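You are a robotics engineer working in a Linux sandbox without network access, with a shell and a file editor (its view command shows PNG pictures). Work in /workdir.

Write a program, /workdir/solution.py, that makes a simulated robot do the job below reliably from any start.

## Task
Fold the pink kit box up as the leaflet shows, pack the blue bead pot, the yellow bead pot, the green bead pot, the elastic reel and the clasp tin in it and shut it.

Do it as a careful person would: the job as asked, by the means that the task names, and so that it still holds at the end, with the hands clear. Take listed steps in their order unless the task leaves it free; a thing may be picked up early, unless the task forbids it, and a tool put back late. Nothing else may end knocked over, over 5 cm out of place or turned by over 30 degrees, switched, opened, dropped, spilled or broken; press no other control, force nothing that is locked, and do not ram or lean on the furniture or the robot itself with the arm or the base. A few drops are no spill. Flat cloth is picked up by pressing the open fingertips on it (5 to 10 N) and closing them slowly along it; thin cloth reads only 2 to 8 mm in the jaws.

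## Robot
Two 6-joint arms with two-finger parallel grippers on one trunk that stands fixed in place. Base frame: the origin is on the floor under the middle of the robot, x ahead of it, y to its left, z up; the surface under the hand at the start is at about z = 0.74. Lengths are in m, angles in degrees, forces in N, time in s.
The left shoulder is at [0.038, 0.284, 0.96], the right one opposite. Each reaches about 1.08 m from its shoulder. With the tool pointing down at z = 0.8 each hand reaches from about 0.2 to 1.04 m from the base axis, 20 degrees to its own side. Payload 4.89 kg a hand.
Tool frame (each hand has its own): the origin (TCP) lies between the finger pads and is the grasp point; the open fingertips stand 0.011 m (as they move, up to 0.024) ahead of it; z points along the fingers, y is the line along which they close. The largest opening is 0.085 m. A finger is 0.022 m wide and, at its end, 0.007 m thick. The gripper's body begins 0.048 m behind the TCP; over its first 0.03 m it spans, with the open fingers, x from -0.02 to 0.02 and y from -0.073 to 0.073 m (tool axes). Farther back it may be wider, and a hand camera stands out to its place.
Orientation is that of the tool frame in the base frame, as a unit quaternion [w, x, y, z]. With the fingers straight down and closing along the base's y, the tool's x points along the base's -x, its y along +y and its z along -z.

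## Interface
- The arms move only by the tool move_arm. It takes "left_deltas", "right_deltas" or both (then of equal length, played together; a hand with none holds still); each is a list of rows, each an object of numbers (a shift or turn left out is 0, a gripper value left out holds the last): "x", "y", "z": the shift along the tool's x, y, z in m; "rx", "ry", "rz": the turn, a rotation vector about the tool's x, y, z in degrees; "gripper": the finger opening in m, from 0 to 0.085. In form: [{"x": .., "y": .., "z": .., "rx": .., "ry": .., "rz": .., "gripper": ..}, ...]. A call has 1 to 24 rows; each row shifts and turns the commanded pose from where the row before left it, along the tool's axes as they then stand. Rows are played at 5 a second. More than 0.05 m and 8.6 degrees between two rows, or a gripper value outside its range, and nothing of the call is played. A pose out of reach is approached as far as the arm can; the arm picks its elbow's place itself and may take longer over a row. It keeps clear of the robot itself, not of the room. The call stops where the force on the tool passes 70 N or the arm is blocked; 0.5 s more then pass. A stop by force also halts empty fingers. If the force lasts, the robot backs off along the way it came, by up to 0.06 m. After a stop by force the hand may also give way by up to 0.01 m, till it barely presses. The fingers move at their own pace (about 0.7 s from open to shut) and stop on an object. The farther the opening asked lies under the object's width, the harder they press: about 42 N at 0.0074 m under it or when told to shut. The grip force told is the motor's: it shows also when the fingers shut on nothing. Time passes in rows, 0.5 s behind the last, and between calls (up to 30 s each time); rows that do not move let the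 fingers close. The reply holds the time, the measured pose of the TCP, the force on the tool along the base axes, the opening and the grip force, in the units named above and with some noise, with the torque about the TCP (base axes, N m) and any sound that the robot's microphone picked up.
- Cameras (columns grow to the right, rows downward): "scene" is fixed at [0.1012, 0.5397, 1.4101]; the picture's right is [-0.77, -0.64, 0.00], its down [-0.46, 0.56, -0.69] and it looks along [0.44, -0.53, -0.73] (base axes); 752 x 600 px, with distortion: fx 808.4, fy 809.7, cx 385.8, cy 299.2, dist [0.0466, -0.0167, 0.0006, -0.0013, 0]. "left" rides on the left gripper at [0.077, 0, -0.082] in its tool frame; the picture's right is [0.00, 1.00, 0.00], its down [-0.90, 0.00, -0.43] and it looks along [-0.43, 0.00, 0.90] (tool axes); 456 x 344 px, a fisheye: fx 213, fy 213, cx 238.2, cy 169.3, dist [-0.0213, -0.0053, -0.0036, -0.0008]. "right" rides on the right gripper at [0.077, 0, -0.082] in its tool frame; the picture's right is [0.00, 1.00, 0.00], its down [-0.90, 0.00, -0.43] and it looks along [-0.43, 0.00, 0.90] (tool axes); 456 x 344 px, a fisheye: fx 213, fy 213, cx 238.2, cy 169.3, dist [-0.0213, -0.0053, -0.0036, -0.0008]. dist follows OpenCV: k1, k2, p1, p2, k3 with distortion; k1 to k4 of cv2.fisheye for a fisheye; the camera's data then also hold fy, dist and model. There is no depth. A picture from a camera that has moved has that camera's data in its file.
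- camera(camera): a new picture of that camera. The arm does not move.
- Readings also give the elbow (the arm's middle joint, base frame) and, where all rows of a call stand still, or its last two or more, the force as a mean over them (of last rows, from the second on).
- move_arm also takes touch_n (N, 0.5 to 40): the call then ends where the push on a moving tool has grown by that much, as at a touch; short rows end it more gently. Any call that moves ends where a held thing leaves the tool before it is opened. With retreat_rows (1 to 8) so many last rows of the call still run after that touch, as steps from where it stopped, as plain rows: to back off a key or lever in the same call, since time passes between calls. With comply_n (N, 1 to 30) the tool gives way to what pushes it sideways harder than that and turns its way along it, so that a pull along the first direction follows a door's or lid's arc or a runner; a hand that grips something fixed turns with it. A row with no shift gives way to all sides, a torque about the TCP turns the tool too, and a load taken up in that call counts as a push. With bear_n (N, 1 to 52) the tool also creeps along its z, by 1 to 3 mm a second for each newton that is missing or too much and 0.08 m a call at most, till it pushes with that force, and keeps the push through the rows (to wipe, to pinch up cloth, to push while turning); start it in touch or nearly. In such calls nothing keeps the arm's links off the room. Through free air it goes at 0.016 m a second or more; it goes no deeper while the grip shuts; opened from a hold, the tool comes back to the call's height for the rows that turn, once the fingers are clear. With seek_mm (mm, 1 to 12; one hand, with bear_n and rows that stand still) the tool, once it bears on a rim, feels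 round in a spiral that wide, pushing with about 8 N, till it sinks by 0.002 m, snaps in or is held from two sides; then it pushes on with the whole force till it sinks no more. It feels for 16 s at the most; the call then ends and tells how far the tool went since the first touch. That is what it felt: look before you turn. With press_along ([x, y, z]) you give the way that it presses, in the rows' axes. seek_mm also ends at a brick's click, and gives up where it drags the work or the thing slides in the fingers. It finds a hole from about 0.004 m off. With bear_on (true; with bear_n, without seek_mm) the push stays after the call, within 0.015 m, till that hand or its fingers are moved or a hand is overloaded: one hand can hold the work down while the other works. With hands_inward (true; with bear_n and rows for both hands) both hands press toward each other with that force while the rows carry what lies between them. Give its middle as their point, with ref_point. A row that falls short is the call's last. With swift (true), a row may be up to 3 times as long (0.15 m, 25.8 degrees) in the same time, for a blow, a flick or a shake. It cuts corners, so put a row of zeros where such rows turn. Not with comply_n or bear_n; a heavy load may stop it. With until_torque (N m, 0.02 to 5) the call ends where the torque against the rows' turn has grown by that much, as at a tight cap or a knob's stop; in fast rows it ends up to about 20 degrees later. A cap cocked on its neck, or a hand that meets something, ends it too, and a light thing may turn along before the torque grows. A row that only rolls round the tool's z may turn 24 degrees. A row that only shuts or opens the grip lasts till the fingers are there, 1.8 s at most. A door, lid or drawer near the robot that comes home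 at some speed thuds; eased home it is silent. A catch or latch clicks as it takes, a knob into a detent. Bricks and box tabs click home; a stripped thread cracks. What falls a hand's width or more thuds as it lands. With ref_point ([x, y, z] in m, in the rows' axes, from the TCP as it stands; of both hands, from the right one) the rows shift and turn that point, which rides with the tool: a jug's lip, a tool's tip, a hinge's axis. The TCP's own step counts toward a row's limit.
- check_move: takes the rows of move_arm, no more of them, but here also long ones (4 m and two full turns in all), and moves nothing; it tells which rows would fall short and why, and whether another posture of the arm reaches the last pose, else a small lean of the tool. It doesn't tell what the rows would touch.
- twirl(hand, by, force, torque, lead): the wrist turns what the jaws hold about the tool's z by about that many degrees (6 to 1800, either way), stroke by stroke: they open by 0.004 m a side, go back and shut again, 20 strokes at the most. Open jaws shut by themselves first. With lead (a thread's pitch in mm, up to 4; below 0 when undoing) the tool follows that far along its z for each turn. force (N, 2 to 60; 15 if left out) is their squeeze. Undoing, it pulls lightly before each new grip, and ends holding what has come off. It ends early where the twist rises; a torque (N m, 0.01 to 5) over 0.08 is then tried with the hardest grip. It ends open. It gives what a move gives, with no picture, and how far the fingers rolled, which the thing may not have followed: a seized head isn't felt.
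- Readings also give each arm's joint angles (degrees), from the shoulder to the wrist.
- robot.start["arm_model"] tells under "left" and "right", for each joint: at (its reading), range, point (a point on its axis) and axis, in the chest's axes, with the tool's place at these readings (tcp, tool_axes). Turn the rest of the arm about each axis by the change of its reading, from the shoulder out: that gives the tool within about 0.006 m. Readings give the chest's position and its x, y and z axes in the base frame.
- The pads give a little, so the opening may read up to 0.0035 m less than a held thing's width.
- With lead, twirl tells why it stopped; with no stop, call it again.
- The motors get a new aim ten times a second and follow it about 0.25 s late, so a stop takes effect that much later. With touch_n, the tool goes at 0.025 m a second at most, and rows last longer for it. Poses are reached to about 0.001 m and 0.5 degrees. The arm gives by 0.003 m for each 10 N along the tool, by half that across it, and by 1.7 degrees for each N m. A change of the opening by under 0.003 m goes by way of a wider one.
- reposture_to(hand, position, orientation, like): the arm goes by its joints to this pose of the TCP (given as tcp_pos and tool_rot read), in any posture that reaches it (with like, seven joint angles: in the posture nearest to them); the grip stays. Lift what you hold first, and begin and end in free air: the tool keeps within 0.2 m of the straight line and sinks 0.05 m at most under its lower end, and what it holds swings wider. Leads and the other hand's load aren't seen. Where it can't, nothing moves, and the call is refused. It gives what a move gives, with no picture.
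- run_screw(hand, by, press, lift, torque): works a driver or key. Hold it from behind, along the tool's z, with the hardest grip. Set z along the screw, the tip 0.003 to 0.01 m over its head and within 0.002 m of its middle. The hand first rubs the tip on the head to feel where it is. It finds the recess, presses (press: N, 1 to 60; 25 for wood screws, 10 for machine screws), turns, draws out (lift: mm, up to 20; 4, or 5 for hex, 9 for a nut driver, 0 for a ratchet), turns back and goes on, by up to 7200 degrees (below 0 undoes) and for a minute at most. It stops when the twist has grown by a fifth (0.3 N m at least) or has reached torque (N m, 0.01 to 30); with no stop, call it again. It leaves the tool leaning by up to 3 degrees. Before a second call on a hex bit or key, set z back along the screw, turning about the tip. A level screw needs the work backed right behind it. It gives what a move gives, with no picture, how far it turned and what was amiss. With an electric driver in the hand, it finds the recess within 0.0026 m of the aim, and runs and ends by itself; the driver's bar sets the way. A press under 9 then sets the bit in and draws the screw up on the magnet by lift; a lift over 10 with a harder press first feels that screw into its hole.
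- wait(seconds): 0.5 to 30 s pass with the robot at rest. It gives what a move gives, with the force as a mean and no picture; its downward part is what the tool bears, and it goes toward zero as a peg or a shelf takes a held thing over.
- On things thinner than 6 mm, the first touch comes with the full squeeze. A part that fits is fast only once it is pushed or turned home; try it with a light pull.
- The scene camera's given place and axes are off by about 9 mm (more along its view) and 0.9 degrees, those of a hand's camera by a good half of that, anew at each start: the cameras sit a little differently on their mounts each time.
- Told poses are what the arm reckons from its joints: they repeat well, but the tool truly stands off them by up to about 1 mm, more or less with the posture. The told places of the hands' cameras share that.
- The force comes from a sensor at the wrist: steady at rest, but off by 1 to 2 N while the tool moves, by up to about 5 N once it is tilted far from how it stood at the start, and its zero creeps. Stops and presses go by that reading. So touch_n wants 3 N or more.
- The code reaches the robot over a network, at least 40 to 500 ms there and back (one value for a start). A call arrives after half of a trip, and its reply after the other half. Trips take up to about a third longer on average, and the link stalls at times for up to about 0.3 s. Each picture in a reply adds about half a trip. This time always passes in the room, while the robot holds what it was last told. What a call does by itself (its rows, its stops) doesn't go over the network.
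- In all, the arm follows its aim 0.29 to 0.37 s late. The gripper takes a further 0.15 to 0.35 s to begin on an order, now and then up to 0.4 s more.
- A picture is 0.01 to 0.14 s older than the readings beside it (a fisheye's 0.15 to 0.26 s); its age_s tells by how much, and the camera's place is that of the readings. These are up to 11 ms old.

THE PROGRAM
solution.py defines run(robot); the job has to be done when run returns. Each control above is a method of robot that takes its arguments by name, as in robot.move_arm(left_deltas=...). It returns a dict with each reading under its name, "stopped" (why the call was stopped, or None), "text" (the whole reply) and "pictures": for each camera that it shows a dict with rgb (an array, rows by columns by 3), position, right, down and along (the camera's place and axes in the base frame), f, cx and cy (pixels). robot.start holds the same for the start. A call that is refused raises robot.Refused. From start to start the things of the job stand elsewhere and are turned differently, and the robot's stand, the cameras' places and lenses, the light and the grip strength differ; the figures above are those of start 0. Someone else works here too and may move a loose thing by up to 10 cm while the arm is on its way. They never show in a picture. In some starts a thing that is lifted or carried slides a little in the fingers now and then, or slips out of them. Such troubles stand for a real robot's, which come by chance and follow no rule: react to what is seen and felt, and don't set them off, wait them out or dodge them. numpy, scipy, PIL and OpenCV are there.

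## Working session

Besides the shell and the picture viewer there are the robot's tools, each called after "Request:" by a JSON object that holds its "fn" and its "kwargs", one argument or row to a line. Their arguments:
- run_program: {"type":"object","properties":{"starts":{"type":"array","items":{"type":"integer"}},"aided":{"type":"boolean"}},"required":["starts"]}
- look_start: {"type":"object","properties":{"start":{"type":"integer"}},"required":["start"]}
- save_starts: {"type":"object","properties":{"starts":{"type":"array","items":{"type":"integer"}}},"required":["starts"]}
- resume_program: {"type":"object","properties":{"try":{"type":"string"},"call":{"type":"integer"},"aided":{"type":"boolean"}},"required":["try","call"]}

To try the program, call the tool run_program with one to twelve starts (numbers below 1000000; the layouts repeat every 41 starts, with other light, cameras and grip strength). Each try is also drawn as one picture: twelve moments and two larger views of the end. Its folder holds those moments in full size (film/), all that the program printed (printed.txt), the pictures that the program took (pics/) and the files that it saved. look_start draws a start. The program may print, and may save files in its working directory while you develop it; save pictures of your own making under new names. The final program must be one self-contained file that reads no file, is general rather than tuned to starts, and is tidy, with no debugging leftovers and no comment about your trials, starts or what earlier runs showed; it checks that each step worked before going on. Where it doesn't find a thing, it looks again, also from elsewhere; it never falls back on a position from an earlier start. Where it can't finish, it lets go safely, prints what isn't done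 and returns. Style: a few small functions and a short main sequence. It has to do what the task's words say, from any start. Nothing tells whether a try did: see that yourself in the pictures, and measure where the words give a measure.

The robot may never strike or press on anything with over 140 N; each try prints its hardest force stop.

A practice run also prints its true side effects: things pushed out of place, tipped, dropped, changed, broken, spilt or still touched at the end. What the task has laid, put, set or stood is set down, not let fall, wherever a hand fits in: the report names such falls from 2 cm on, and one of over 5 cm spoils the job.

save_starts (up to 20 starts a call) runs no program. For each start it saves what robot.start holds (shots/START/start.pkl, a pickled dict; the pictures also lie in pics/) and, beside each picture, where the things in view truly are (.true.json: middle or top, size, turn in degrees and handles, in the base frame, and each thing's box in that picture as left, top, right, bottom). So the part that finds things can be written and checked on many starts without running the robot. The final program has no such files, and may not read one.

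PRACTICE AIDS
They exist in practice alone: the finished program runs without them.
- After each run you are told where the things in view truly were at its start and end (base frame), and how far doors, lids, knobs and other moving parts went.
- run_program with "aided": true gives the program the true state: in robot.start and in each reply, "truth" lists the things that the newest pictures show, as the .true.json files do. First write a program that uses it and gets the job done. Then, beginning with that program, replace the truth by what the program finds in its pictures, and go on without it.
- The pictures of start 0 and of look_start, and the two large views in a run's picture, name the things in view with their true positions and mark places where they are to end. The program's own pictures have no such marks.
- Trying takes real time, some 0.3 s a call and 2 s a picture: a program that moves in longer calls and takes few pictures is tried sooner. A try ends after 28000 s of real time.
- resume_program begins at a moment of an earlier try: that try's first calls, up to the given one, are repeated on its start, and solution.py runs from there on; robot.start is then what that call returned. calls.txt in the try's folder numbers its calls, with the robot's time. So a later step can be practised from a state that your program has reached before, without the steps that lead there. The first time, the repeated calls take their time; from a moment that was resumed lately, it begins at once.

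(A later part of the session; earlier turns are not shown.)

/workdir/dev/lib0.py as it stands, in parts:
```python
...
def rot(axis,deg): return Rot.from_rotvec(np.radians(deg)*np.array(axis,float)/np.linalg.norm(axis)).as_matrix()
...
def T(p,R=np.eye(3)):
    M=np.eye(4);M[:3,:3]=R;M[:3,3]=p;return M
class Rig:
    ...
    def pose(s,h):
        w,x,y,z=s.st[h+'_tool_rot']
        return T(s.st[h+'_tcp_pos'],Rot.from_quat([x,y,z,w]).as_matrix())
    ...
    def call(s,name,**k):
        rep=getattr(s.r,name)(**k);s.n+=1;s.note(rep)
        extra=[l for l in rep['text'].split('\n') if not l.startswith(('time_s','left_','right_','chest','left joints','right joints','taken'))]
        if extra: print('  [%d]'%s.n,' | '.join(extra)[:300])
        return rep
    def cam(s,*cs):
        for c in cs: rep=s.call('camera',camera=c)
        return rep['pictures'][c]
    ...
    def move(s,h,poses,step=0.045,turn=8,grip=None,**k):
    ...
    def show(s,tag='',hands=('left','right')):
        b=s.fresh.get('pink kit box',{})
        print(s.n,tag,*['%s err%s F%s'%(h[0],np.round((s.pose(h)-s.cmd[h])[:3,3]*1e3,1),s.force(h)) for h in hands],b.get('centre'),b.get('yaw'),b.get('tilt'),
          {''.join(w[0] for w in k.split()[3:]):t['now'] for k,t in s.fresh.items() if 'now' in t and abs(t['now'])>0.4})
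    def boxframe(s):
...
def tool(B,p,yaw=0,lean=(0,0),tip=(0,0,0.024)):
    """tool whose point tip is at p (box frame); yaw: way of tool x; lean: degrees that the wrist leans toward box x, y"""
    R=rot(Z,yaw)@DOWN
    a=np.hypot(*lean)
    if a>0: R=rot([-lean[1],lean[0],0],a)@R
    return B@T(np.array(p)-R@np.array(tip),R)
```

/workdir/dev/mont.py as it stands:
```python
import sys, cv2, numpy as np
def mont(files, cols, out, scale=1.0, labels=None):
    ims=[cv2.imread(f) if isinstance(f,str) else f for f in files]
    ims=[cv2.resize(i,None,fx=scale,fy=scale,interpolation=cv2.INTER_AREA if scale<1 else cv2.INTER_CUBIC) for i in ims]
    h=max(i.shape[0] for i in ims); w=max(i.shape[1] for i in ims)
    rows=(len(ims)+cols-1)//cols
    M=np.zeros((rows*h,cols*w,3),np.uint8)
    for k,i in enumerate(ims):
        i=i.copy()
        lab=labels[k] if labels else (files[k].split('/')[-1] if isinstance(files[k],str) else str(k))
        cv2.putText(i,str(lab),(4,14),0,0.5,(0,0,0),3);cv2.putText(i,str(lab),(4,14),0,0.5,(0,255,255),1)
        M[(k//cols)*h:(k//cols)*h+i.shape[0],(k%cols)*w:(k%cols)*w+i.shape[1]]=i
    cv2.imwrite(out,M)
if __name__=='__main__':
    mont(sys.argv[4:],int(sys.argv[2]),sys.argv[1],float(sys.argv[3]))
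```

Request:
{"fn": "run_program", "kwargs": {
  "starts": [32],
  "aided": true
}}

```text
start 32: the program ran to its end; ended at 118 s after 26 calls; force stops 0; side effects: kit box is still touched; picture: runs/013_start32/film.png
truly, at the start (base frame, m): pink kit box middle [0.425, 0.013, 0.741], turned -179.0 degrees; bead pot middle [0.56, 0.255, 0.748], turned 164.0 degrees; pink kit box inside top [0.425, 0.011, 0.743], turned -179.0 degrees; bead pot middle [0.601, 0.151, 0.748], turned -125.0 degrees; bead pot middle [0.597, 0.046, 0.748], turned 159.0 degrees; elastic reel middle [0.632, -0.039, 0.748], turned -80.0 degrees; clasp tin middle [0.632, -0.172, 0.748], turned 91.0 degrees; leaflet middle [0.784, 0.071, 0.873], turned -89.0 degrees; pink kit box left lid wing middle [0.519, -0.197, 0.741], turned to 0.0 degrees (shut 90.0, open 0.0); pink kit box left back ear middle [0.528, -0.092, 0.741], turned to 0.0 degrees (shut 90.0, open 0.0); pink kit box left front ear middle [0.525, 0.122, 0.741], turned to -0.0 degrees (shut 90.0, open 0.0); pink kit box lid middle [0.427, -0.195, 0.741], turned to -0.0 degrees (shut 90.0, open 0.0); pink kit box left side middle [0.527, 0.014, 0.741], turned to -0.0 degrees (shut 90.0, open 0.0); pink kit box back wall middle [0.426, -0.094, 0.741], turned to -0.0 degrees (shut 90.0, open 0.0); orange t-shirt middle [0.487, 0.474, 0.77], its own corners (two of the hem, then the upper outer ends) [[0.505, 0.467, 0.745], [0.471, 0.525, 0.745], [0.449, 0.561, 0.749], [0.553, 0.401, 0.745]], the middle of its top edge [0.487, 0.589, 0.745], 24% lying open; pink kit box lid flap middle [0.429, -0.292, 0.741], turned to -0.0 degrees (shut 90.0, open 0.0)
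truly, at the end (base frame, m): pink kit box middle [0.432, 0.012, 0.741], turned 179.0 degrees; bead pot middle [0.56, 0.255, 0.748], turned 164.0 degrees; pink kit box inside top [0.432, 0.011, 0.743], turned 179.0 degrees; bead pot middle [0.601, 0.151, 0.748], turned -125.0 degrees; bead pot middle [0.597, 0.046, 0.748], turned 159.0 degrees; elastic reel middle [0.632, -0.039, 0.748], turned -80.0 degrees; clasp tin middle [0.632, -0.172, 0.748], turned 91.0 degrees; pink kit box back wall middle [0.43, -0.094, 0.742], turned to 0.4 degrees (shut 90.0, open 0.0); pink kit box right side middle [0.331, 0.015, 0.745], turned to 7.7 degrees (shut 90.0, open 0.0); pink kit box left back ear middle [0.531, -0.096, 0.742], turned to 0.3 degrees (shut 90.0, open 0.0); pink kit box right front ear middle [0.333, 0.122, 0.745], turned to -0.0 degrees (shut 90.0, open 0.0); pink kit box left side middle [0.534, 0.01, 0.742], turned to 0.2 degrees (shut 90.0, open 0.0); pink kit box right back ear middle [0.329, -0.092, 0.745], turned to 0.1 degrees (shut 90.0, open 0.0); pink kit box lid middle [0.428, -0.196, 0.742], turned to -0.5 degrees (shut 90.0, open 0.0); pink kit box left lid wing middle [0.519, -0.201, 0.742], turned to 0.0 degrees (shut 90.0, open 0.0); pink kit box front wall middle [0.435, 0.119, 0.742], turned to 0.3 degrees (shut 90.0, open 0.0)
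truly, parts that move: pink kit box left lid wing turns from 90 (shut) to 0 (open) degrees: 0 at the start, 0 to 0 on the way, 0 at the end; pink kit box left back ear turns from 90 (shut) to 0 (open) degrees: 0 at the start, 0 to 0.3 on the way, 0.3 at the end; pink kit box left front ear turns from 90 (shut) to 0 (open) degrees: -0 at the start, -0 to -0 on the way, -0 at the end; pink kit box lid turns from 90 (shut) to 0 (open) degrees: -0 at the start, -0.5 to -0 on the way, -0.5 at the end; pink kit box left side turns from 90 (shut) to 0 (open) degrees: -0 at the start, -0 to 0.2 on the way, 0.2 at the end; pink kit box back wall turns from 90 (shut) to 0 (open) degrees: -0 at the start, -0 to 0.4 on the way, 0.4 at the end; pink kit box lid flap turns from 90 (shut) to 0 (open) degrees: -0 at the start, -0 to -0 on the way, -0 at the end; pink kit box right back ear turns from 90 (shut) to 0 (open) degrees: 0 at the start, 0 to 0.1 on the way, 0.1 at the end
5  l err[-0.4 -0.1 -0.1] F[-1.   0.8 -0.8] r err[ 1.6 -0.9 10.3] F[ 2.2  0.7 30.7] [0.428, 0.013, 0.741] 180.0 0 {'rs': 4.8}
7 free [0.428, 0.013, 0.741] 180.0 0 {'rs': 4.8}
8  l err[-0.2 -0.3 -0.4] F[-0.3  0.4 -0.3] [0.434, 0.012, 0.741] 178.0 0 {'rs': 7.6, 'l': -0.5}
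9 (0.09, [-0.91, 0.47, -0.37]) [0.434, 0.012, 0.741] 178.0 0 {'rs': 7.6, 'l': -0.5}
10 ('free', [-0.17, 0.52, -0.01]) [0.433, 0.012, 0.741] 178.0 0 {'rs': 7.6, 'l': -0.5}
11 (0.0778, [-0.9, 0.37, -0.86]) [0.433, 0.012, 0.741] 178.0 0 {'rs': 7.6, 'l': -0.5}
12 ('free', [-0.08, -0.08, 0.21]) [0.433, 0.012, 0.741] 178.0 0 {'rs': 7.6, 'l': -0.5}
13 (0.07, [-0.79, 0.11, -0.09]) [0.433, 0.012, 0.741] 178.0 0 {'rs': 7.6, 'l': -0.5}
14 ('free', [-0.41, 0.38, -0.63]) [0.433, 0.012, 0.741] 178.0 0 {'rs': 7.7, 'l': -0.5}
15 (0.06, [-0.87, 0.45, -0.91]) [0.433, 0.012, 0.741] 178.0 0 {'rs': 7.7, 'l': -0.5}
16 ('free', [-0.3, 0.0, -0.45]) [0.433, 0.012, 0.741] 178.0 0 {'rs': 7.7, 'l': -0.5}
17 (0.05, [-0.8, 0.12, -0.21]) [0.433, 0.012, 0.741] 178.0 0 {'rs': 7.7, 'l': -0.5}
18 ('free', [-0.28, -0.22, -0.38]) [0.433, 0.012, 0.741] 179.0 0 {'rs': 7.7, 'l': -0.5}
19 (0.04, [-0.72, 0.25, -0.06]) [0.433, 0.012, 0.741] 179.0 0 {'rs': 7.7, 'l': -0.5}
20 ('free', [-1.13, -0.46, -0.43]) [0.433, 0.012, 0.741] 179.0 0 {'rs': 7.7, 'l': -0.5}
21  [0.433, 0.012, 0.741] 179.0 0 {'rs': 7.7, 'l': -0.5}
22  [0.432, 0.012, 0.741] 179.0 0 {'rs': 7.7, 'l': -0.5}
23 again [0.432, 0.012, 0.741] 179.0 0 {'rs': 7.7, 'l': -0.5}
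24 [-0.5, 0.19, -0.43] [0.432, 0.012, 0.741] 179.0 0 {'rs': 7.7, 'l': -0.5}
25 free [0.432, 0.012, 0.741] 179.0 0 {'rs': 7.7, 'l': -0.5}
```

```bash
cd /workdir; cat > dev/e.py <<'E'
def run(robot):
    g=Rig(robot);B=g.boxframe()
    h=lambda z:tool(B,[-0.045,0.03,z],yaw=0,lean=(-10,30),tip=(0,-.006,.0235))
    g.move('right',[h(.2),h(.012)],grip=0.0)
    g.move('right',h(-.010),step=0.004)
    f=lambda x,z,l=0:tool(B,[x,0.01,z],yaw=0,tip=(-.011,0,.0235),lean=(l,0))
    tipat=lambda:np.round((np.linalg.inv(B)@g.pose('left')@[-.011,0,.0235,1])[:3],4)
    g.move('left',[f(.135,.2),f(.135,.02),f(.135,.003)],grip=0.0)
    g.cam('left')
    r=.0505
    arc=lambda a0,a1,s:[f(.0765+r*np.cos(a)+r*(1-np.cos(np.radians(a0))),-.0005+r*(np.sin(a)-np.sin(np.radians(a0)))) for a in np.radians(np.arange(a0,a1,s))]
    for a0,a1 in((0,40),(10,55)):
        g.move('left',[f(.131,-.0005),f(.127,-.0005)],step=.003);g.show()
        g.move('left',[f(.127,-.0005)]*5+arc(a0,a1,3),bear_n=9,press_along=[-1,0,0]);g.show(tipat())
        g.move('left',[T(B[:3,0]*.045)@g.cmd['left']]*2,step=.02);g.show('free',['left']);g.cmd['left']=g.pose('left')
        if a0==0:g.move('left',[f(.135,.03),f(.135,.003)],step=.02)
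    g.move('left',[f(.135,.012),f(.115,.012),f(.1,.028)],step=.005);g.show()
    for x in (.09,.0778,.07,.06,.05,.04):
        g.move('left',[f(x,.028)]*4,step=.01);g.show((x,g.st['left_mean force']),[])
        g.move('left',[f(.125,.028)]*4,step=.01);g.show(('free',g.st['left_mean force']),[])
    g.call('wait',seconds=30);g.show('',[])
    g.move('left',[f(.04,.028)]*4,step=.01);g.show('again',[])
    g.call('wait',seconds=20);g.show(g.st['left_mean force'],[])
    g.move('left',[f(.125,.028)]*4,step=.01);g.show('free',[])
E
cat dev/lib0.py dev/e.py > solution.py
```

```text
(no output)
```

Request:
{"fn": "run_program", "kwargs": {
  "starts": [32],
  "aided": true
}}

```text
start 32: the program ran to its end; ended at 120 s after 28 calls; force stops 0; side effects: kit box is still touched; picture: runs/014_start32/film.png
truly, at the start (base frame, m): pink kit box middle [0.425, 0.013, 0.741], turned -179.0 degrees; bead pot middle [0.56, 0.255, 0.748], turned 164.0 degrees; pink kit box inside top [0.425, 0.011, 0.743], turned -179.0 degrees; bead pot middle [0.601, 0.151, 0.748], turned -125.0 degrees; bead pot middle [0.597, 0.046, 0.748], turned 159.0 degrees; elastic reel middle [0.632, -0.039, 0.748], turned -80.0 degrees; clasp tin middle [0.632, -0.172, 0.748], turned 91.0 degrees; leaflet middle [0.784, 0.071, 0.873], turned -89.0 degrees; pink kit box left lid wing middle [0.519, -0.197, 0.741], turned to 0.0 degrees (shut 90.0, open 0.0); pink kit box left back ear middle [0.528, -0.092, 0.741], turned to 0.0 degrees (shut 90.0, open 0.0); pink kit box left front ear middle [0.525, 0.122, 0.741], turned to -0.0 degrees (shut 90.0, open 0.0); pink kit box lid middle [0.427, -0.195, 0.741], turned to -0.0 degrees (shut 90.0, open 0.0); pink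 kit box left side middle [0.527, 0.014, 0.741], turned to -0.0 degrees (shut 90.0, open 0.0); pink kit box back wall middle [0.426, -0.094, 0.741], turned to -0.0 degrees (shut 90.0, open 0.0); orange t-shirt middle [0.487, 0.474, 0.77], its own corners (two of the hem, then the upper outer ends) [[0.505, 0.467, 0.745], [0.471, 0.525, 0.745], [0.449, 0.561, 0.749], [0.553, 0.401, 0.745]], the middle of its top edge [0.487, 0.589, 0.745], 24% lying open; pink kit box lid flap middle [0.429, -0.292, 0.741], turned to -0.0 degrees (shut 90.0, open 0.0)
truly, at the end (base frame, m): pink kit box middle [0.433, 0.015, 0.741], turned 180.0 degrees; bead pot middle [0.56, 0.255, 0.748], turned 164.0 degrees; pink kit box inside top [0.433, 0.013, 0.743], turned 180.0 degrees; bead pot middle [0.601, 0.151, 0.748], turned -125.0 degrees; bead pot middle [0.597, 0.046, 0.748], turned 159.0 degrees; elastic reel middle [0.632, -0.039, 0.748], turned -80.0 degrees; clasp tin middle [0.632, -0.172, 0.748], turned 91.0 degrees; pink kit box right side middle [0.332, 0.015, 0.748], turned to 13.9 degrees (shut 90.0, open 0.0); pink kit box left side middle [0.535, 0.014, 0.742], turned to 0.3 degrees (shut 90.0, open 0.0); pink kit box back wall middle [0.433, -0.092, 0.741], turned to 0.2 degrees (shut 90.0, open 0.0); pink kit box left back ear middle [0.535, -0.092, 0.742], turned to 0.3 degrees (shut 90.0, open 0.0); pink kit box right back ear middle [0.332, -0.091, 0.747], turned to 0.1 degrees (shut 90.0, open 0.0); pink kit box right front ear middle [0.333, 0.122, 0.748], turned to -0.0 degrees (shut 90.0, open 0.0); pink kit box front wall middle [0.434, 0.121, 0.742], turned to 0.7 degrees (shut 90.0, open 0.0); pink kit box left front ear middle [0.535, 0.122, 0.742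], turned to 0.3 degrees (shut 90.0, open 0.0); pink kit box lid middle [0.433, -0.194, 0.742], turned to -0.2 degrees (shut 90.0, open 0.0)
truly, parts that move: pink kit box left lid wing turns from 90 (shut) to 0 (open) degrees: 0 at the start, 0 to 0 on the way, 0 at the end; pink kit box left back ear turns from 90 (shut) to 0 (open) degrees: 0 at the start, 0 to 0.3 on the way, 0.3 at the end; pink kit box left front ear turns from 90 (shut) to 0 (open) degrees: -0 at the start, -0 to 0.4 on the way, 0.3 at the end; pink kit box lid turns from 90 (shut) to 0 (open) degrees: -0 at the start, -0.2 to -0 on the way, -0.2 at the end; pink kit box left side turns from 90 (shut) to 0 (open) degrees: -0 at the start, -0 to 0.3 on the way, 0.3 at the end; pink kit box back wall turns from 90 (shut) to 0 (open) degrees: -0 at the start, -0 to 0.2 on the way, 0.2 at the end; pink kit box lid flap turns from 90 (shut) to 0 (open) degrees: -0 at the start, -0 to -0 on the way, -0 at the end; pink kit box front wall turns from 90 (shut) to 0 (open) degrees: -0 at the start, -0 to 0.8 on the way, 0.7 at the end
5  l err[-0.7  0.1  0.3] F[-2.1  0.6  3. ] r err[-0.1 -1.2 12. ] F[-5.7 -2.2 32.4] [0.425, 0.013, 0.741] -179.0 0 {}
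6 [0.1051 0.01   0.0309] l err[10.6  0.1 -0.4] F[-0.3  0.5 -0.3] r err[ 1.4 -0.9 12.1] F[-1.8 -2.  31.7] [0.427, 0.014, 0.741] -179.0 0 {}
7 free l err[10.6  0.5 -0.1] F[-1.1  0.2 -0.1] [0.427, 0.014, 0.741] -179.0 0 {}
9  l err[-0.3 -0.1  0.5] F[-2.7  0.9  1.7] r err[ 1.4 -0.8 12.1] F[-1.4 -2.3 32. ] [0.427, 0.014, 0.741] -179.0 0 {}
10 [0.1145 0.0093 0.0294] l err[-5.9  0.7 -1. ] F[-6.5  1.9 -2.4] r err[ 2.2 -0.6 12. ] F[ 1.2 -1.4 30.5] [0.428, 0.014, 0.741] -180.0 0 {'rs': 36.3}
11 free l err[-4.  -0.4  0.3] F[ 0.3  0.3 -0.3] [0.428, 0.014, 0.741] -180.0 0 {'rs': 12.4}
12  l err[-7.7  1.2  3.2] F[-27.1   2.1  14. ] r err[ 6.1 -0.8 11.9] F[13.8  0.  26.1] [0.432, 0.014, 0.741] -180.0 0 {'rs': 37.6}
13 (0.09, [-1.7, 0.16, 1.07]) [0.436, 0.014, 0.741] 180.0 0 {'rs': 13.9, 'fw': 0.8}
14 ('free', [-0.01, -0.03, 0.02]) [0.435, 0.014, 0.741] 180.0 0 {'rs': 13.9, 'fw': 0.8}
15 (0.0778, [-0.73, 0.3, -0.57]) [0.435, 0.014, 0.741] 180.0 0 {'rs': 13.9, 'fw': 0.8}
16 ('free', [-0.34, -0.29, -0.35]) [0.435, 0.014, 0.741] 180.0 0 {'rs': 13.9, 'fw': 0.8}
17 (0.07, [-0.47, 0.15, -0.82]) [0.435, 0.014, 0.741] 180.0 0 {'rs': 13.9, 'fw': 0.8}
18 ('free', [-0.66, 0.07, -0.33]) [0.435, 0.014, 0.741] 180.0 0 {'rs': 13.9, 'fw': 0.8}
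19 (0.06, [-0.94, -0.32, -0.47]) [0.435, 0.014, 0.741] 180.0 0 {'rs': 13.9, 'fw': 0.8}
20 ('free', [-0.61, 0.02, -0.38]) [0.435, 0.014, 0.741] 180.0 0 {'rs': 13.9, 'fw': 0.8}
21 (0.05, [-0.97, 0.44, -0.55]) [0.435, 0.014, 0.741] 180.0 0 {'rs': 13.9, 'fw': 0.8}
22 ('free', [-0.44, 0.07, -0.49]) [0.434, 0.014, 0.741] 180.0 0 {'rs': 13.9, 'fw': 0.8}
23 (0.04, [-0.82, 0.51, -0.2]) [0.434, 0.014, 0.741] 180.0 0 {'rs': 13.9, 'fw': 0.8}
24 ('free', [-0.17, -0.12, -0.41]) [0.434, 0.014, 0.741] 180.0 0 {'rs': 13.9, 'fw': 0.8}
25  [0.434, 0.014, 0.741] 180.0 0 {'rs': 13.9, 'fw': 0.8}
26 again [0.434, 0.014, 0.741] 180.0 0 {'rs': 13.9, 'fw': 0.8}
27 [-0.1, -0.02, -0.36] [0.433, 0.015, 0.741] 180.0 0 {'rs': 13.9, 'fw': 0.7}
28 free [0.433, 0.015, 0.741] 180.0 0 {'rs': 13.9, 'fw': 0.7}
```

```bash
cd /workdir; cat > dev/e.py <<'E'
def run(robot):
    g=Rig(robot);B=g.boxframe()
    h=lambda z:tool(B,[-0.045,0.03,z],yaw=0,lean=(-10,30),tip=(0,-.006,.0235))
    g.move('right',[h(.2),h(.012)],grip=0.0)
    g.move('right',h(-.012),step=0.004)
    f=lambda x,z,l=0:tool(B,[x,0.01,z],yaw=0,tip=(-.011,0,.0235),lean=(l,0))
    g.move('left',[f(.135,.2),f(.135,.02),f(.135,.003)],grip=0.0)
    g.cam('left')
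    r=.0505;R=np.radians
    g.move('left',[f(.131,-.0005),f(.118,-.0005)],step=.003);g.show()
    g.move('left',[f(.0765+r*np.cos(a)-.009,r*np.sin(a)) for a in R(np.arange(3,37,3))]);g.show()
    g.move('left',[f(.135,.03),f(.135,.003)],step=.02);g.show('free',[])
    g.move('left',[f(.128,.001),f(.119,.001)]+[f(.0765+r*np.cos(a)-.007*np.cos(a),r*np.sin(a)-.011) for a in R(np.arange(15,61,5))],step=.005);g.show()
    for a in (75,90,105,120,135,150):
        g.move('left',[f(.0745+.037*np.cos(a),.037*np.sin(a)) for a in R(list(range(60,a+1,15))+[a]*3)],step=.01);g.show((a,g.st['left_mean force']),[])
        g.move('left',[f(.0745+.037*np.cos(a),.037*np.sin(a)) for a in R(range(a,59,-15))]+[f(.125,.028)],step=.01);g.show('free',[])
    g.call('wait',seconds=30);g.show('',[])
    g.cam('left')
E
cat dev/lib0.py dev/e.py > solution.py
```

```text
(no output)
```

Request:
{"fn": "run_program", "kwargs": {
  "starts": [32],
  "aided": true
}}

```text
start 32: the program ran to its end; ended at 83 s after 22 calls; force stops 0; side effects: kit box is still touched; picture: runs/015_start32/film.png
truly, at the start (base frame, m): pink kit box middle [0.425, 0.013, 0.741], turned -179.0 degrees; bead pot middle [0.56, 0.255, 0.748], turned 164.0 degrees; pink kit box inside top [0.425, 0.011, 0.743], turned -179.0 degrees; bead pot middle [0.601, 0.151, 0.748], turned -125.0 degrees; bead pot middle [0.597, 0.046, 0.748], turned 159.0 degrees; elastic reel middle [0.632, -0.039, 0.748], turned -80.0 degrees; clasp tin middle [0.632, -0.172, 0.748], turned 91.0 degrees; leaflet middle [0.784, 0.071, 0.873], turned -89.0 degrees; pink kit box left lid wing middle [0.519, -0.197, 0.741], turned to 0.0 degrees (shut 90.0, open 0.0); pink kit box left back ear middle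 [0.528, -0.092, 0.741], turned to 0.0 degrees (shut 90.0, open 0.0); pink kit box left front ear middle [0.525, 0.122, 0.741], turned to -0.0 degrees (shut 90.0, open 0.0); pink kit box lid middle [0.427, -0.195, 0.741], turned to -0.0 degrees (shut 90.0, open 0.0); pink kit box left side middle [0.527, 0.014, 0.741], turned to -0.0 degrees (shut 90.0, open 0.0); pink kit box back wall middle [0.426, -0.094, 0.741], turned to -0.0 degrees (shut 90.0, open 0.0); orange t-shirt middle [0.487, 0.474, 0.77], its own corners (two of the hem, then the upper outer ends) [[0.505, 0.467, 0.745], [0.471, 0.525, 0.745], [0.449, 0.561, 0.749], [0.553, 0.401, 0.745]], the middle of its top edge [0.487, 0.589, 0.745], 24% lying open; pink kit box lid flap middle [0.429, -0.292, 0.741], turned to -0.0 degrees (shut 90.0, open 0.0)
truly, at the end (base frame, m): pink kit box middle [0.43, 0.014, 0.741], turned -180.0 degrees; bead pot middle [0.56, 0.255, 0.748], turned 164.0 degrees; pink kit box inside top [0.43, 0.012, 0.743], turned -180.0 degrees; bead pot middle [0.601, 0.151, 0.748], turned -125.0 degrees; bead pot middle [0.597, 0.046, 0.748], turned 159.0 degrees; elastic reel middle [0.632, -0.039, 0.748], turned -80.0 degrees; clasp tin middle [0.632, -0.172, 0.748], turned 91.0 degrees; pink kit box right side middle [0.348, 0.013, 0.766], turned to 78.0 degrees (shut 90.0, open 0.0); pink kit box left side middle [0.532, 0.015, 0.742], turned to 0.2 degrees (shut 90.0, open 0.0); pink kit box back wall middle [0.431, -0.093, 0.742], turned to 0.3 degrees (shut 90.0, open 0.0); pink kit box left back ear middle [0.532, -0.091, 0.742], turned to 0.3 degrees (shut 90.0, open 0.0); pink kit box right back ear middle [0.345, -0.093, 0.765], turned to -7.6 degrees (shut 90.0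, open 0.0); pink kit box right front ear middle [0.344, 0.121, 0.765], turned to -7.6 degrees (shut 90.0, open 0.0); pink kit box front wall middle [0.429, 0.121, 0.742], turned to 0.0 degrees (shut 90.0, open 0.0); pink kit box left front ear middle [0.531, 0.122, 0.742], turned to -0.0 degrees (shut 90.0, open 0.0); pink kit box lid middle [0.432, -0.194, 0.742], turned to -0.3 degrees (shut 90.0, open 0.0)
truly, parts that move: pink kit box left lid wing turns from 90 (shut) to 0 (open) degrees: 0 at the start, 0 to 0 on the way, 0 at the end; pink kit box left back ear turns from 90 (shut) to 0 (open) degrees: 0 at the start, 0 to 0.3 on the way, 0.3 at the end; pink kit box left front ear turns from 90 (shut) to 0 (open) degrees: -0 at the start, -0 to -0 on the way, -0 at the end; pink kit box lid turns from 90 (shut) to 0 (open) degrees: -0 at the start, -0.3 to -0 on the way, -0.3 at the end; pink kit box left side turns from 90 (shut) to 0 (open) degrees: -0 at the start, -0 to 0.2 on the way, 0.2 at the end; pink kit box back wall turns from 90 (shut) to 0 (open) degrees: -0 at the start, -0 to 0.3 on the way, 0.3 at the end; pink kit box lid flap turns from 90 (shut) to 0 (open) degrees: -0 at the start, -0 to -0 on the way, -0 at the end; pink kit box front wall turns from 90 (shut) to 0 (open) degrees: -0 at the start, -0 to -0 on the way, 0 at the end
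5  l err[-4.9  0.4  0.4] F[-17.2   0.3   6.4] r err[ 2.4 -0.7 13.9] F[-0.1 -2.3 35.6] [0.428, 0.014, 0.741] -179.0 0 {}
6  l err[-4.3  0.9 -0.6] F[-13.8   2.7   3.3] r err[ 3.8 -1.  13.9] F[ 3.2 -1.8 34.1] [0.43, 0.014, 0.741] -180.0 0 {'rs': 35.5}
7 free [0.43, 0.014, 0.741] -180.0 0 {'rs': 12.3}
8  l err[-1.   0.1 -0.2] F[-4.9  0.1  0. ] r err[ 3.9 -0.9 13.9] F[ 3.3 -1.8 35. ] [0.43, 0.014, 0.741] -180.0 0 {'rs': 57.7}
9 (75, [-4.7, -0.36, 1.79]) [0.43, 0.014, 0.741] -180.0 0 {'rs': 76.5}
10 free [0.43, 0.014, 0.741] -180.0 0 {'rs': 37.8}
11 (90, [-3.89, -0.92, -0.66]) [0.43, 0.014, 0.741] -180.0 0 {'rs': 88.5}
12 free [0.43, 0.014, 0.741] -180.0 0 {'rs': 44.8}
13 (105, [-4.86, 0.04, 2.38]) [0.43, 0.014, 0.741] -180.0 0 {'rs': 102.7}
14 free [0.43, 0.014, 0.741] -180.0 0 {'rs': 52.5}
15 (120, [-3.29, 0.56, 2.43]) [0.43, 0.014, 0.741] -180.0 0 {'rs': 119.7}
16 free [0.43, 0.014, 0.741] -180.0 0 {'rs': 62.0}
17 (135, [-2.94, -1.32, 3.66]) [0.43, 0.014, 0.741] -180.0 0 {'rs': 134.4}
18 free [0.43, 0.014, 0.741] -180.0 0 {'rs': 70.6}
19 (150, [-12.18, 1.86, 13.78]) [0.43, 0.014, 0.741] -180.0 0 {'rs': 144.7, 'rbe': -21.7, 'rfe': -21.7}
20 free [0.43, 0.014, 0.741] -180.0 0 {'rs': 78.1, 'rbe': -7.6, 'rfe': -7.6}
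21  [0.43, 0.014, 0.741] -180.0 0 {'rs': 78.0, 'rbe': -7.6, 'rfe': -7.6}
```

```bash
cd /workdir
cat > dev/p1.py <<'E'
R_=np.radians
def frame(g):
    b=g.truth['pink kit box'];return T([*b['centre'][:2],.74],rot(Z,b['yaw']))
def side(g,sg,extra=False):
    B=frame(g)
    h=lambda z:tool(B,[-0.035*sg,0.05,z],yaw=0,lean=(-5*sg,35),tip=(0,-.006,.0235))
    f=lambda x,z:tool(B,[sg*x,0.01,z],yaw=0,tip=(-.011*sg,0,.0235))
    g.move('left',[T([0,0,.1])@g.cmd['left'],tool(B,[0,-.15,.15])],grip=0.0)
    g.move('right',[T([0,0,.03])@g.cmd['right'],h(.08),h(.012)],grip=0.0)
    g.move('right',h(-.012),step=0.004)
    g.move('left',[f(.135,.15),f(.135,.02),f(.135,.003)])
    g.cam('left')
    r=.0505
    g.move('left',[f(.131,-.0005),f(.118,-.0005)],step=.003)
    g.move('left',[f(.0765+r*np.cos(a)-.009,r*np.sin(a)) for a in R_(np.arange(3,37,3))]);g.show()
    g.move('left',[f(.135,.03),f(.135,.003)],step=.02)
    g.move('left',[f(.128,.001),f(.119,.001)]+[f(.0765+r*np.cos(a)-.007*np.cos(a),r*np.sin(a)-.011) for a in R_(np.arange(15,61,5))],step=.005)
    for w in ((0,0,0,20) if extra else (0,)):
        g.move('left',[f(.0745+.037*np.cos(a),.037*np.sin(a)) for a in R_(range(60,136,15))],step=.01);g.show('max',[])
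        if w:g.call('wait',seconds=w)
        g.move('left',[f(.0745+.037*np.cos(a),.037*np.sin(a)) for a in R_(range(135,59,-15))]+[f(.115,.035)],step=.01);g.show('free',[])
E
cat > dev/e.py <<'E'
def run(robot):
    g=Rig(robot)
    side(g,1,True);side(g,-1)
    g.move('left',tool(frame(g),[0,-.1,.15]));g.cam('left','scene');g.show()
E
cat dev/lib0.py dev/p1.py dev/e.py > solution.py
```

```text
(no output)
```

Request:
{"fn": "run_program", "kwargs": {
  "starts": [32],
  "aided": true
}}

```text
start 32: the program ran to its end; ended at 90 s after 32 calls; force stops 0; side effects: kit box is still touched; picture: runs/016_start32/film.png
truly, at the start (base frame, m): pink kit box middle [0.425, 0.013, 0.741], turned -179.0 degrees; bead pot middle [0.56, 0.255, 0.748], turned 164.0 degrees; pink kit box inside top [0.425, 0.011, 0.743], turned -179.0 degrees; bead pot middle [0.601, 0.151, 0.748], turned -125.0 degrees; bead pot middle [0.597, 0.046, 0.748], turned 159.0 degrees; elastic reel middle [0.632, -0.039, 0.748], turned -80.0 degrees; clasp tin middle [0.632, -0.172, 0.748], turned 91.0 degrees; leaflet middle [0.784, 0.071, 0.873], turned -89.0 degrees; pink kit box left lid wing middle [0.519, -0.197, 0.741], turned to 0.0 degrees (shut 90.0, open 0.0); pink kit box left back ear middle [0.528, -0.092, 0.741], turned to 0.0 degrees (shut 90.0, open 0.0); pink kit box left front ear middle [0.525, 0.122, 0.741], turned to -0.0 degrees (shut 90.0, open 0.0); pink kit box lid middle [0.427, -0.195, 0.741], turned to -0.0 degrees (shut 90.0, open 0.0); pink kit box left side middle [0.527, 0.014, 0.741], turned to -0.0 degrees (shut 90.0, open 0.0); pink kit box back wall middle [0.426, -0.094, 0.741], turned to -0.0 degrees (shut 90.0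, open 0.0); orange t-shirt middle [0.487, 0.474, 0.77], its own corners (two of the hem, then the upper outer ends) [[0.505, 0.467, 0.745], [0.471, 0.525, 0.745], [0.449, 0.561, 0.749], [0.553, 0.401, 0.745]], the middle of its top edge [0.487, 0.589, 0.745], 24% lying open; pink kit box lid flap middle [0.429, -0.292, 0.741], turned to -0.0 degrees (shut 90.0, open 0.0)
truly, at the end (base frame, m): pink kit box middle [0.427, 0.013, 0.741], turned -180.0 degrees; bead pot middle [0.56, 0.255, 0.748], turned 164.0 degrees; pink kit box inside top [0.427, 0.012, 0.743], turned -180.0 degrees; bead pot middle [0.601, 0.151, 0.748], turned -125.0 degrees; bead pot middle [0.655, 0.125, 0.748], turned 161.0 degrees; elastic reel middle [0.632, -0.039, 0.748], turned -80.0 degrees; clasp tin middle [0.632, -0.172, 0.748], turned 91.0 degrees; pink kit box back wall middle [0.428, -0.093, 0.741], turned to 0.4 degrees (shut 90.0, open 0.0); pink kit box right back ear middle [0.346, -0.093, 0.766], turned to -1.2 degrees (shut 90.0, open 0.0); pink kit box right side middle [0.347, 0.013, 0.766], turned to 80.6 degrees (shut 90.0, open 0.0); pink kit box left back ear middle [0.514, -0.093, 0.764], turned to -0.3 degrees (shut 90.0, open 0.0); pink kit box left side middle [0.513, 0.013, 0.765], turned to 67.6 degrees (shut 90.0, open 0.0); pink kit box lid middle [0.428, -0.195, 0.742], turned to -0.3 degrees (shut 90.0, open 0.0); pink kit box right lid wing middle [0.336, -0.198, 0.742], turned to 0.0 degrees (shut 90.0, open 0.0); pink kit box right front ear middle [0.346, 0.121, 0.766], turned to -1.2 degrees (shut 90.0, open 0.0); pink kit box front wall middle [0.427, 0.12, 0.742], turned to 0.1 degrees (shut 90.0, open 0.0)
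truly, parts that move: pink kit box left lid wing turns from 90 (shut) to 0 (open) degrees: 0 at the start, 0 to 0 on the way, 0 at the end; pink kit box left back ear turns from 90 (shut) to 0 (open) degrees: 0 at the start, -0.3 to 0.4 on the way, -0.3 at the end; pink kit box left front ear turns from 90 (shut) to 0 (open) degrees: -0 at the start, -0 to -0 on the way, -0 at the end; pink kit box lid turns from 90 (shut) to 0 (open) degrees: -0 at the start, -0.4 to -0 on the way, -0.3 at the end; pink kit box left side turns from 90 (shut) to 0 (open) degrees: -0 at the start, -0 to 132.3 on the way, 67.6 at the end; pink kit box back wall turns from 90 (shut) to 0 (open) degrees: -0 at the start, -0 to 0.4 on the way, 0.4 at the end; pink kit box lid flap turns from 90 (shut) to 0 (open) degrees: -0 at the start, -0 to -0 on the way, -0 at the end; pink kit box inner wall turns from 90 (shut) to 0 (open) degrees: -0 at the start, -0 to -0 on the way, -0 at the end
7  l err[-4.4  1.  -0.8] F[-16.1   2.6   3.9] r err[ 3.9 -0.8 12.9] F[ 7.3 -0.4 33.3] [0.43, 0.013, 0.741] 180.0 0 {'rs': 35.5}
10 max [0.43, 0.013, 0.741] 180.0 0 {'rs': 134.4, 'rbe': -0.6}
11 free [0.43, 0.013, 0.741] 180.0 0 {'rs': 68.7, 'rbe': -0.9, 'rfe': -0.9}
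12 max [0.43, 0.013, 0.741] 180.0 0 {'rs': 134.8, 'rbe': -1.0, 'rfe': -1.0}
13 free [0.43, 0.013, 0.741] 180.0 0 {'rs': 72.2, 'rbe': -1.1, 'rfe': -1.1}
14 max [0.43, 0.013, 0.741] 180.0 0 {'rs': 135.0, 'rbe': -1.3, 'rfe': -1.4}
15 free [0.43, 0.013, 0.741] 180.0 0 {'rs': 74.6, 'rbe': -1.4, 'rfe': -1.4}
16 max [0.43, 0.013, 0.741] 180.0 0 {'rs': 135.3, 'rbe': -1.7, 'rfe': -1.8}
18 free [0.43, 0.014, 0.741] 180.0 0 {'rs': 80.7, 'rbe': -1.2, 'rfe': -1.2}
25  l err[ 4.  -0.1  1.4] F[7.6 0.8 0.7] r err[-0.3 -0.3 13. ] F[-2.4 -1.  38.4] [0.427, 0.013, 0.741] -180.0 0 {'ls': 38.9, 'rbe': -1.2, 'rs': 80.6}
28 max [0.427, 0.013, 0.741] -180.0 0 {'ls': 132.3, 'rbe': -1.2, 'rs': 80.6}
29 free [0.427, 0.013, 0.741] -180.0 0 {'ls': 67.6, 'rbe': -1.2, 'rs': 80.6}
32  l err[-0.3  0.  -0.7] F[ 0.1 -0.1 -1. ] r err[-0.2 -0.3 13. ] F[-1.  -1.5 37.7] [0.427, 0.013, 0.741] -180.0 0 {'rbe': -1.2, 'rs': 80.6, 'ls': 67.6, 'rfe': -1.2}
```

```bash
cd /workdir
cat >> dev/p1.py <<'E'
def hold(g,hand,B,p,lean,yaw):
    R=tool(np.eye(4),[0,0,0],yaw=yaw,lean=lean)[:3,:3]
    tip=(-.011*np.sign(round(R[2,0],2)),-.006*np.sign(round(R[2,1],2)),.0235)
    h=lambda z:tool(B,[*p,z],yaw=yaw,lean=lean,tip=tip)
    g.move(hand,[h(.1),h(.012)],grip=0.0)
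    g.move(hand,h(-.010),step=0.005)
def up(g,hand,d=.1):
    g.move(hand,T([0,0,d])@g.cmd[hand])
def ear(g,hand,B,sx,sy,amax,yaw=0):
    f=lambda a,z=.024,r=.036:tool(B,[sx*(.083-r*np.sin(R_(a))),sy*(.078+r*np.cos(R_(a))),z],yaw=yaw,tip=(0,0,.0235),lean=(0,sy*8))
    g.move(hand,[f(-45,.08,.042),f(-45,r=.042)])
    g.move(hand,[f(a) for a in np.linspace(-30,amax,14)]);g.show('ear',[hand])
    g.move(hand,[f(a) for a in np.linspace(amax,35,7)]+[f(35,.08)]);g.show('free',[])
E
cat > dev/e.py <<'E'
def run(robot):
    g=Rig(robot);g.cmd['right']=T([0,0,-.013])@g.cmd['right']
    B=frame(g)
    up(g,'right');hold(g,'right',B,(0,.045),(0,35),-90)
    g.cam('right')
    ear(g,'left',B,1,-1,130,-90);ear(g,'left',B,-1,-1,130,-90)
    g.cam('right')
    up(g,'right');g.move('right',tool(B,[0,.15,.1],yaw=90))
    hold(g,'left',B,(0,-.02),(0,-30),90)
    g.cam('left')
    ear(g,'right',B,1,1,135,90);ear(g,'right',B,-1,1,135,90)
    g.cam('left','scene')
E
cat dev/lib0.py dev/p1.py dev/e.py > solution.py; cat runs/016_start32/calls.txt | tail -4
```

```text
29 87.5 s move_arm
30 89.3 s move_arm
31 89.4 s camera
32 89.7 s camera
```

Request:
{"fn": "resume_program", "kwargs": {
  "try": "016_start32",
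  "call": 30,
  "aided": true
}}

```text
start 32: the program ran to its end; ended at 147 s after 25 calls; force stops 0; side effects: kit box is still touched; picture: runs/017_start32/film.png
truly, at the start (base frame, m): pink kit box middle [0.425, 0.013, 0.741], turned -179.0 degrees; bead pot middle [0.56, 0.255, 0.748], turned 164.0 degrees; pink kit box inside top [0.425, 0.011, 0.743], turned -179.0 degrees; bead pot middle [0.601, 0.151, 0.748], turned -125.0 degrees; bead pot middle [0.597, 0.046, 0.748], turned 159.0 degrees; elastic reel middle [0.632, -0.039, 0.748], turned -80.0 degrees; clasp tin middle [0.632, -0.172, 0.748], turned 91.0 degrees; leaflet middle [0.784, 0.071, 0.873], turned -89.0 degrees; pink kit box left lid wing middle [0.519, -0.197, 0.741], turned to 0.0 degrees (shut 90.0, open 0.0); pink kit box left back ear middle [0.528, -0.092, 0.741], turned to 0.0 degrees (shut 90.0, open 0.0); pink kit box left front ear middle [0.525, 0.122, 0.741], turned to -0.0 degrees (shut 90.0, open 0.0); pink kit box lid middle [0.427, -0.195, 0.741], turned to -0.0 degrees (shut 90.0, open 0.0); pink kit box left side middle [0.527, 0.014, 0.741], turned to -0.0 degrees (shut 90.0, open 0.0); pink kit box back wall middle [0.426, -0.094, 0.741], turned to -0.0 degrees (shut 90.0, open 0.0); orange t-shirt middle [0.487, 0.474, 0.77], its own corners (two of the hem, then the upper outer ends) [[0.505, 0.467, 0.745], [0.471, 0.525, 0.745], [0.449, 0.561, 0.749], [0.553, 0.401, 0.745]], the middle of its top edge [0.487, 0.589, 0.745], 24% lying open; pink kit box lid flap middle [0.429, -0.292, 0.741], turned to -0.0 degrees (shut 90.0, open 0.0)
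truly, at the end (base frame, m): pink kit box middle [0.433, 0.01, 0.741], turned 171.0 degrees; pink kit box inside top [0.433, 0.008, 0.743], turned 171.0 degrees; bead pot middle [0.601, 0.151, 0.748], turned -125.0 degrees; bead pot middle [0.655, 0.125, 0.748], turned 161.0 degrees; elastic reel middle [0.632, -0.039, 0.748], turned -80.0 degrees; clasp tin middle [0.632, -0.172, 0.748], turned 91.0 degrees; pink kit box left back ear middle [0.497, -0.108, 0.766], turned to 1.3 degrees (shut 90.0, open 0.0); pink kit box right side middle [0.349, 0.023, 0.765], turned to 69.0 degrees (shut 90.0, open 0.0); pink kit box front wall middle [0.45, 0.115, 0.742], turned to 0.1 degrees (shut 90.0, open 0.0); pink kit box left side middle [0.515, -0.003, 0.766], turned to 76.4 degrees (shut 90.0, open 0.0); pink kit box right front ear middle [0.369, 0.129, 0.766], turned to 7.1 degrees (shut 90.0, open 0.0); pink kit box wall top middle [0.455, 0.143, 0.742], turned to -0.2 degrees (shut 90.0, open 0.0); pink kit box right back ear middle [0.362, -0.061, 0.775], turned to 83.0 degrees (shut 90.0, open 0.0); pink kit box left front ear middle [0.532, 0.103, 0.766], turned to -1.2 degrees (shut 90.0, open 0.0); pink kit box back wall middle [0.416, -0.095, 0.741], turned to 0.1 degrees (shut 90.0, open 0.0); pink kit box inner wall middle [0.459, 0.171, 0.742], turned to 1.2 degrees (shut 90.0, open 0.0)
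truly, parts that move: pink kit box left lid wing turns from 90 (shut) to 0 (open) degrees: 0 at the start, 0 to 0 on the way, 0 at the end; pink kit box left back ear turns from 90 (shut) to 0 (open) degrees: 0 at the start, -4.6 to 1.3 on the way, 1.3 at the end; pink kit box left front ear turns from 90 (shut) to 0 (open) degrees: -0 at the start, -4.6 to -0 on the way, -1.2 at the end; pink kit box lid turns from 90 (shut) to 0 (open) degrees: -0 at the start, -0.4 to -0 on the way, -0.2 at the end; pink kit box left side turns from 90 (shut) to 0 (open) degrees: -0 at the start, -0 to 135.9 on the way, 76.4 at the end; pink kit box back wall turns from 90 (shut) to 0 (open) degrees: -0 at the start, -0 to 0.5 on the way, 0.1 at the end; pink kit box lid flap turns from 90 (shut) to 0 (open) degrees: -0 at the start, -0 to -0 on the way, -0 at the end; pink kit box inner wall turns from 90 (shut) to 0 (open) degrees: -0 at the start, -0 to 1.2 on the way, 1.2 at the end
6 ear l err[-0.1 -0.3  0.3] F[-1.7  1.8  0.7] [0.439, 0.007, 0.741] 175.0 0 {'rfe': 1.6, 'rs': 120.2, 'rbe': -1.0, 'ls': 67.4, 'iw': 1.2}
7 free [0.438, 0.008, 0.741] 175.0 0 {'rfe': 7.1, 'rs': 80.7, 'rbe': -1.0, 'ls': 67.4, 'iw': 1.2}
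9 ear l err[ 0.1 -0.1  0.2] F[0.  0.5 0. ] [0.438, 0.009, 0.741] 175.0 0 {'bw': 0.5, 'lfe': -1.5, 'ls': 52.1, 'rs': 80.7, 'rbe': -1.0, 'iw': 1.2}
10 free [0.438, 0.009, 0.741] 175.0 0 {'bw': 0.5, 'rs': 80.7, 'rbe': -1.0, 'lfe': -1.5, 'ls': 52.1, 'iw': 1.2}
19 ear r err[0.  0.6 0.5] F[ 1.  -1.1 -0.2] [0.437, 0.009, 0.741] 175.0 0 {'rbe': 159.8, 'rs': 69.4, 'ls': 52.2, 'rfe': 7.1, 'lfe': -1.4, 'iw': 1.2}
20 free [0.437, 0.009, 0.741] 175.0 0 {'rbe': 83.0, 'rs': 69.0, 'ls': 52.2, 'rfe': 7.1, 'lfe': -1.4, 'iw': 1.2}
22 ear r err[ 1.3 -0.1  0.5] F[ 2.7 -3.2  3.4] [0.433, 0.01, 0.741] 171.0 0 {'ls': 135.9, 'lbe': -4.6, 'rs': 69.0, 'lfe': -4.6, 'rfe': 7.1, 'rbe': 83.0}
23 free [0.433, 0.01, 0.741] 171.0 0 {'lbe': 1.3, 'rs': 69.0, 'ls': 76.4, 'rfe': 7.1, 'rbe': 83.0, 'lfe': -1.2}
```

```bash
cd /workdir; R=runs/017_start32; python3 dev/mont.py dev/m.png 4 1 $(ls $R/pics/*{left,right}.png | sort | tail -4); ls $R/film
```

```text
00_0s.png
01_11s.png
02_22s.png
03_37s.png
04_65s.png
05_77s.png
06_87s.png
07_100s.png
08_114s.png
09_128s.png
10_143s.png
11_147s.png
```

View /workdir/dev/m.png

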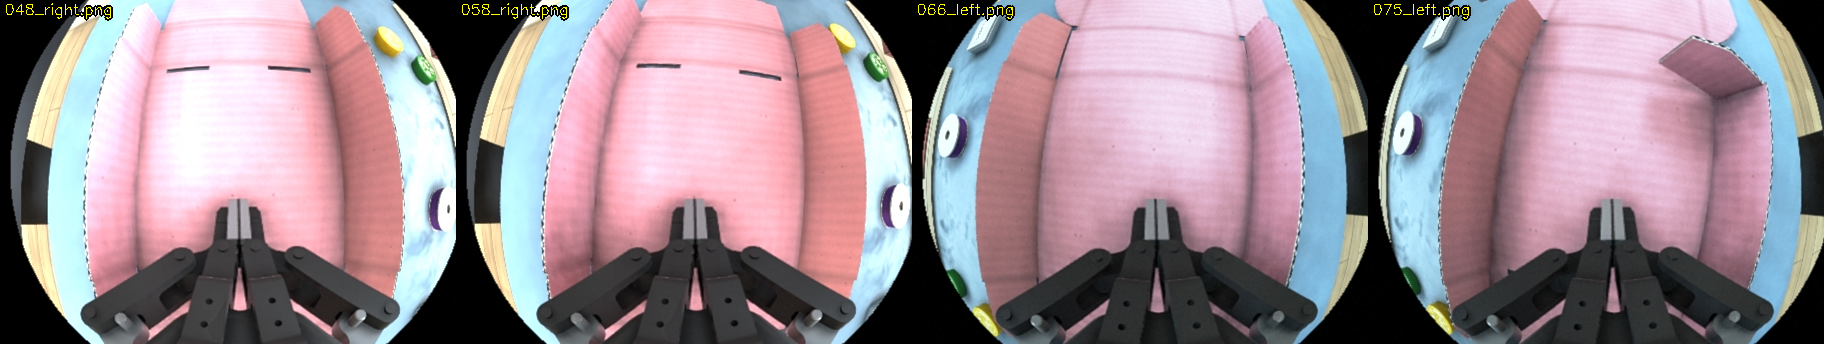

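```bash
cd /workdir
cat >> dev/p1.py <<'E'
def ear(g,hand,B,sx,sy,amax,yaw=0):
    def f(a,z=.011,r=.046):
        c,s=np.cos(R_(a)),np.sin(R_(a))
        return tool(B,[sx*(.080-r*s),sy*(.078+r*c),z],yaw=yaw,tip=(0,0,.0235),lean=(sx*14*max(c,0),sy*10))
    g.move(hand,[f(-35,.08,.052),f(-35,r=.052)])
    g.move(hand,[f(a) for a in np.linspace(-20,20,5)]);g.show('ear',[hand])
    g.move(hand,[f(a) for a in np.linspace(30,amax,10)]);g.show('ear',[hand])
    g.move(hand,[f(a) for a in np.linspace(amax,45,7)]+[f(45,.08)]);g.show('free',[])
E
sed -i 's/,130,-90/,135,-90/g; s/,135,90/,142,90/g' dev/e.py; cat dev/lib0.py dev/p1.py dev/e.py > solution.py
```

```text
(no output)
```

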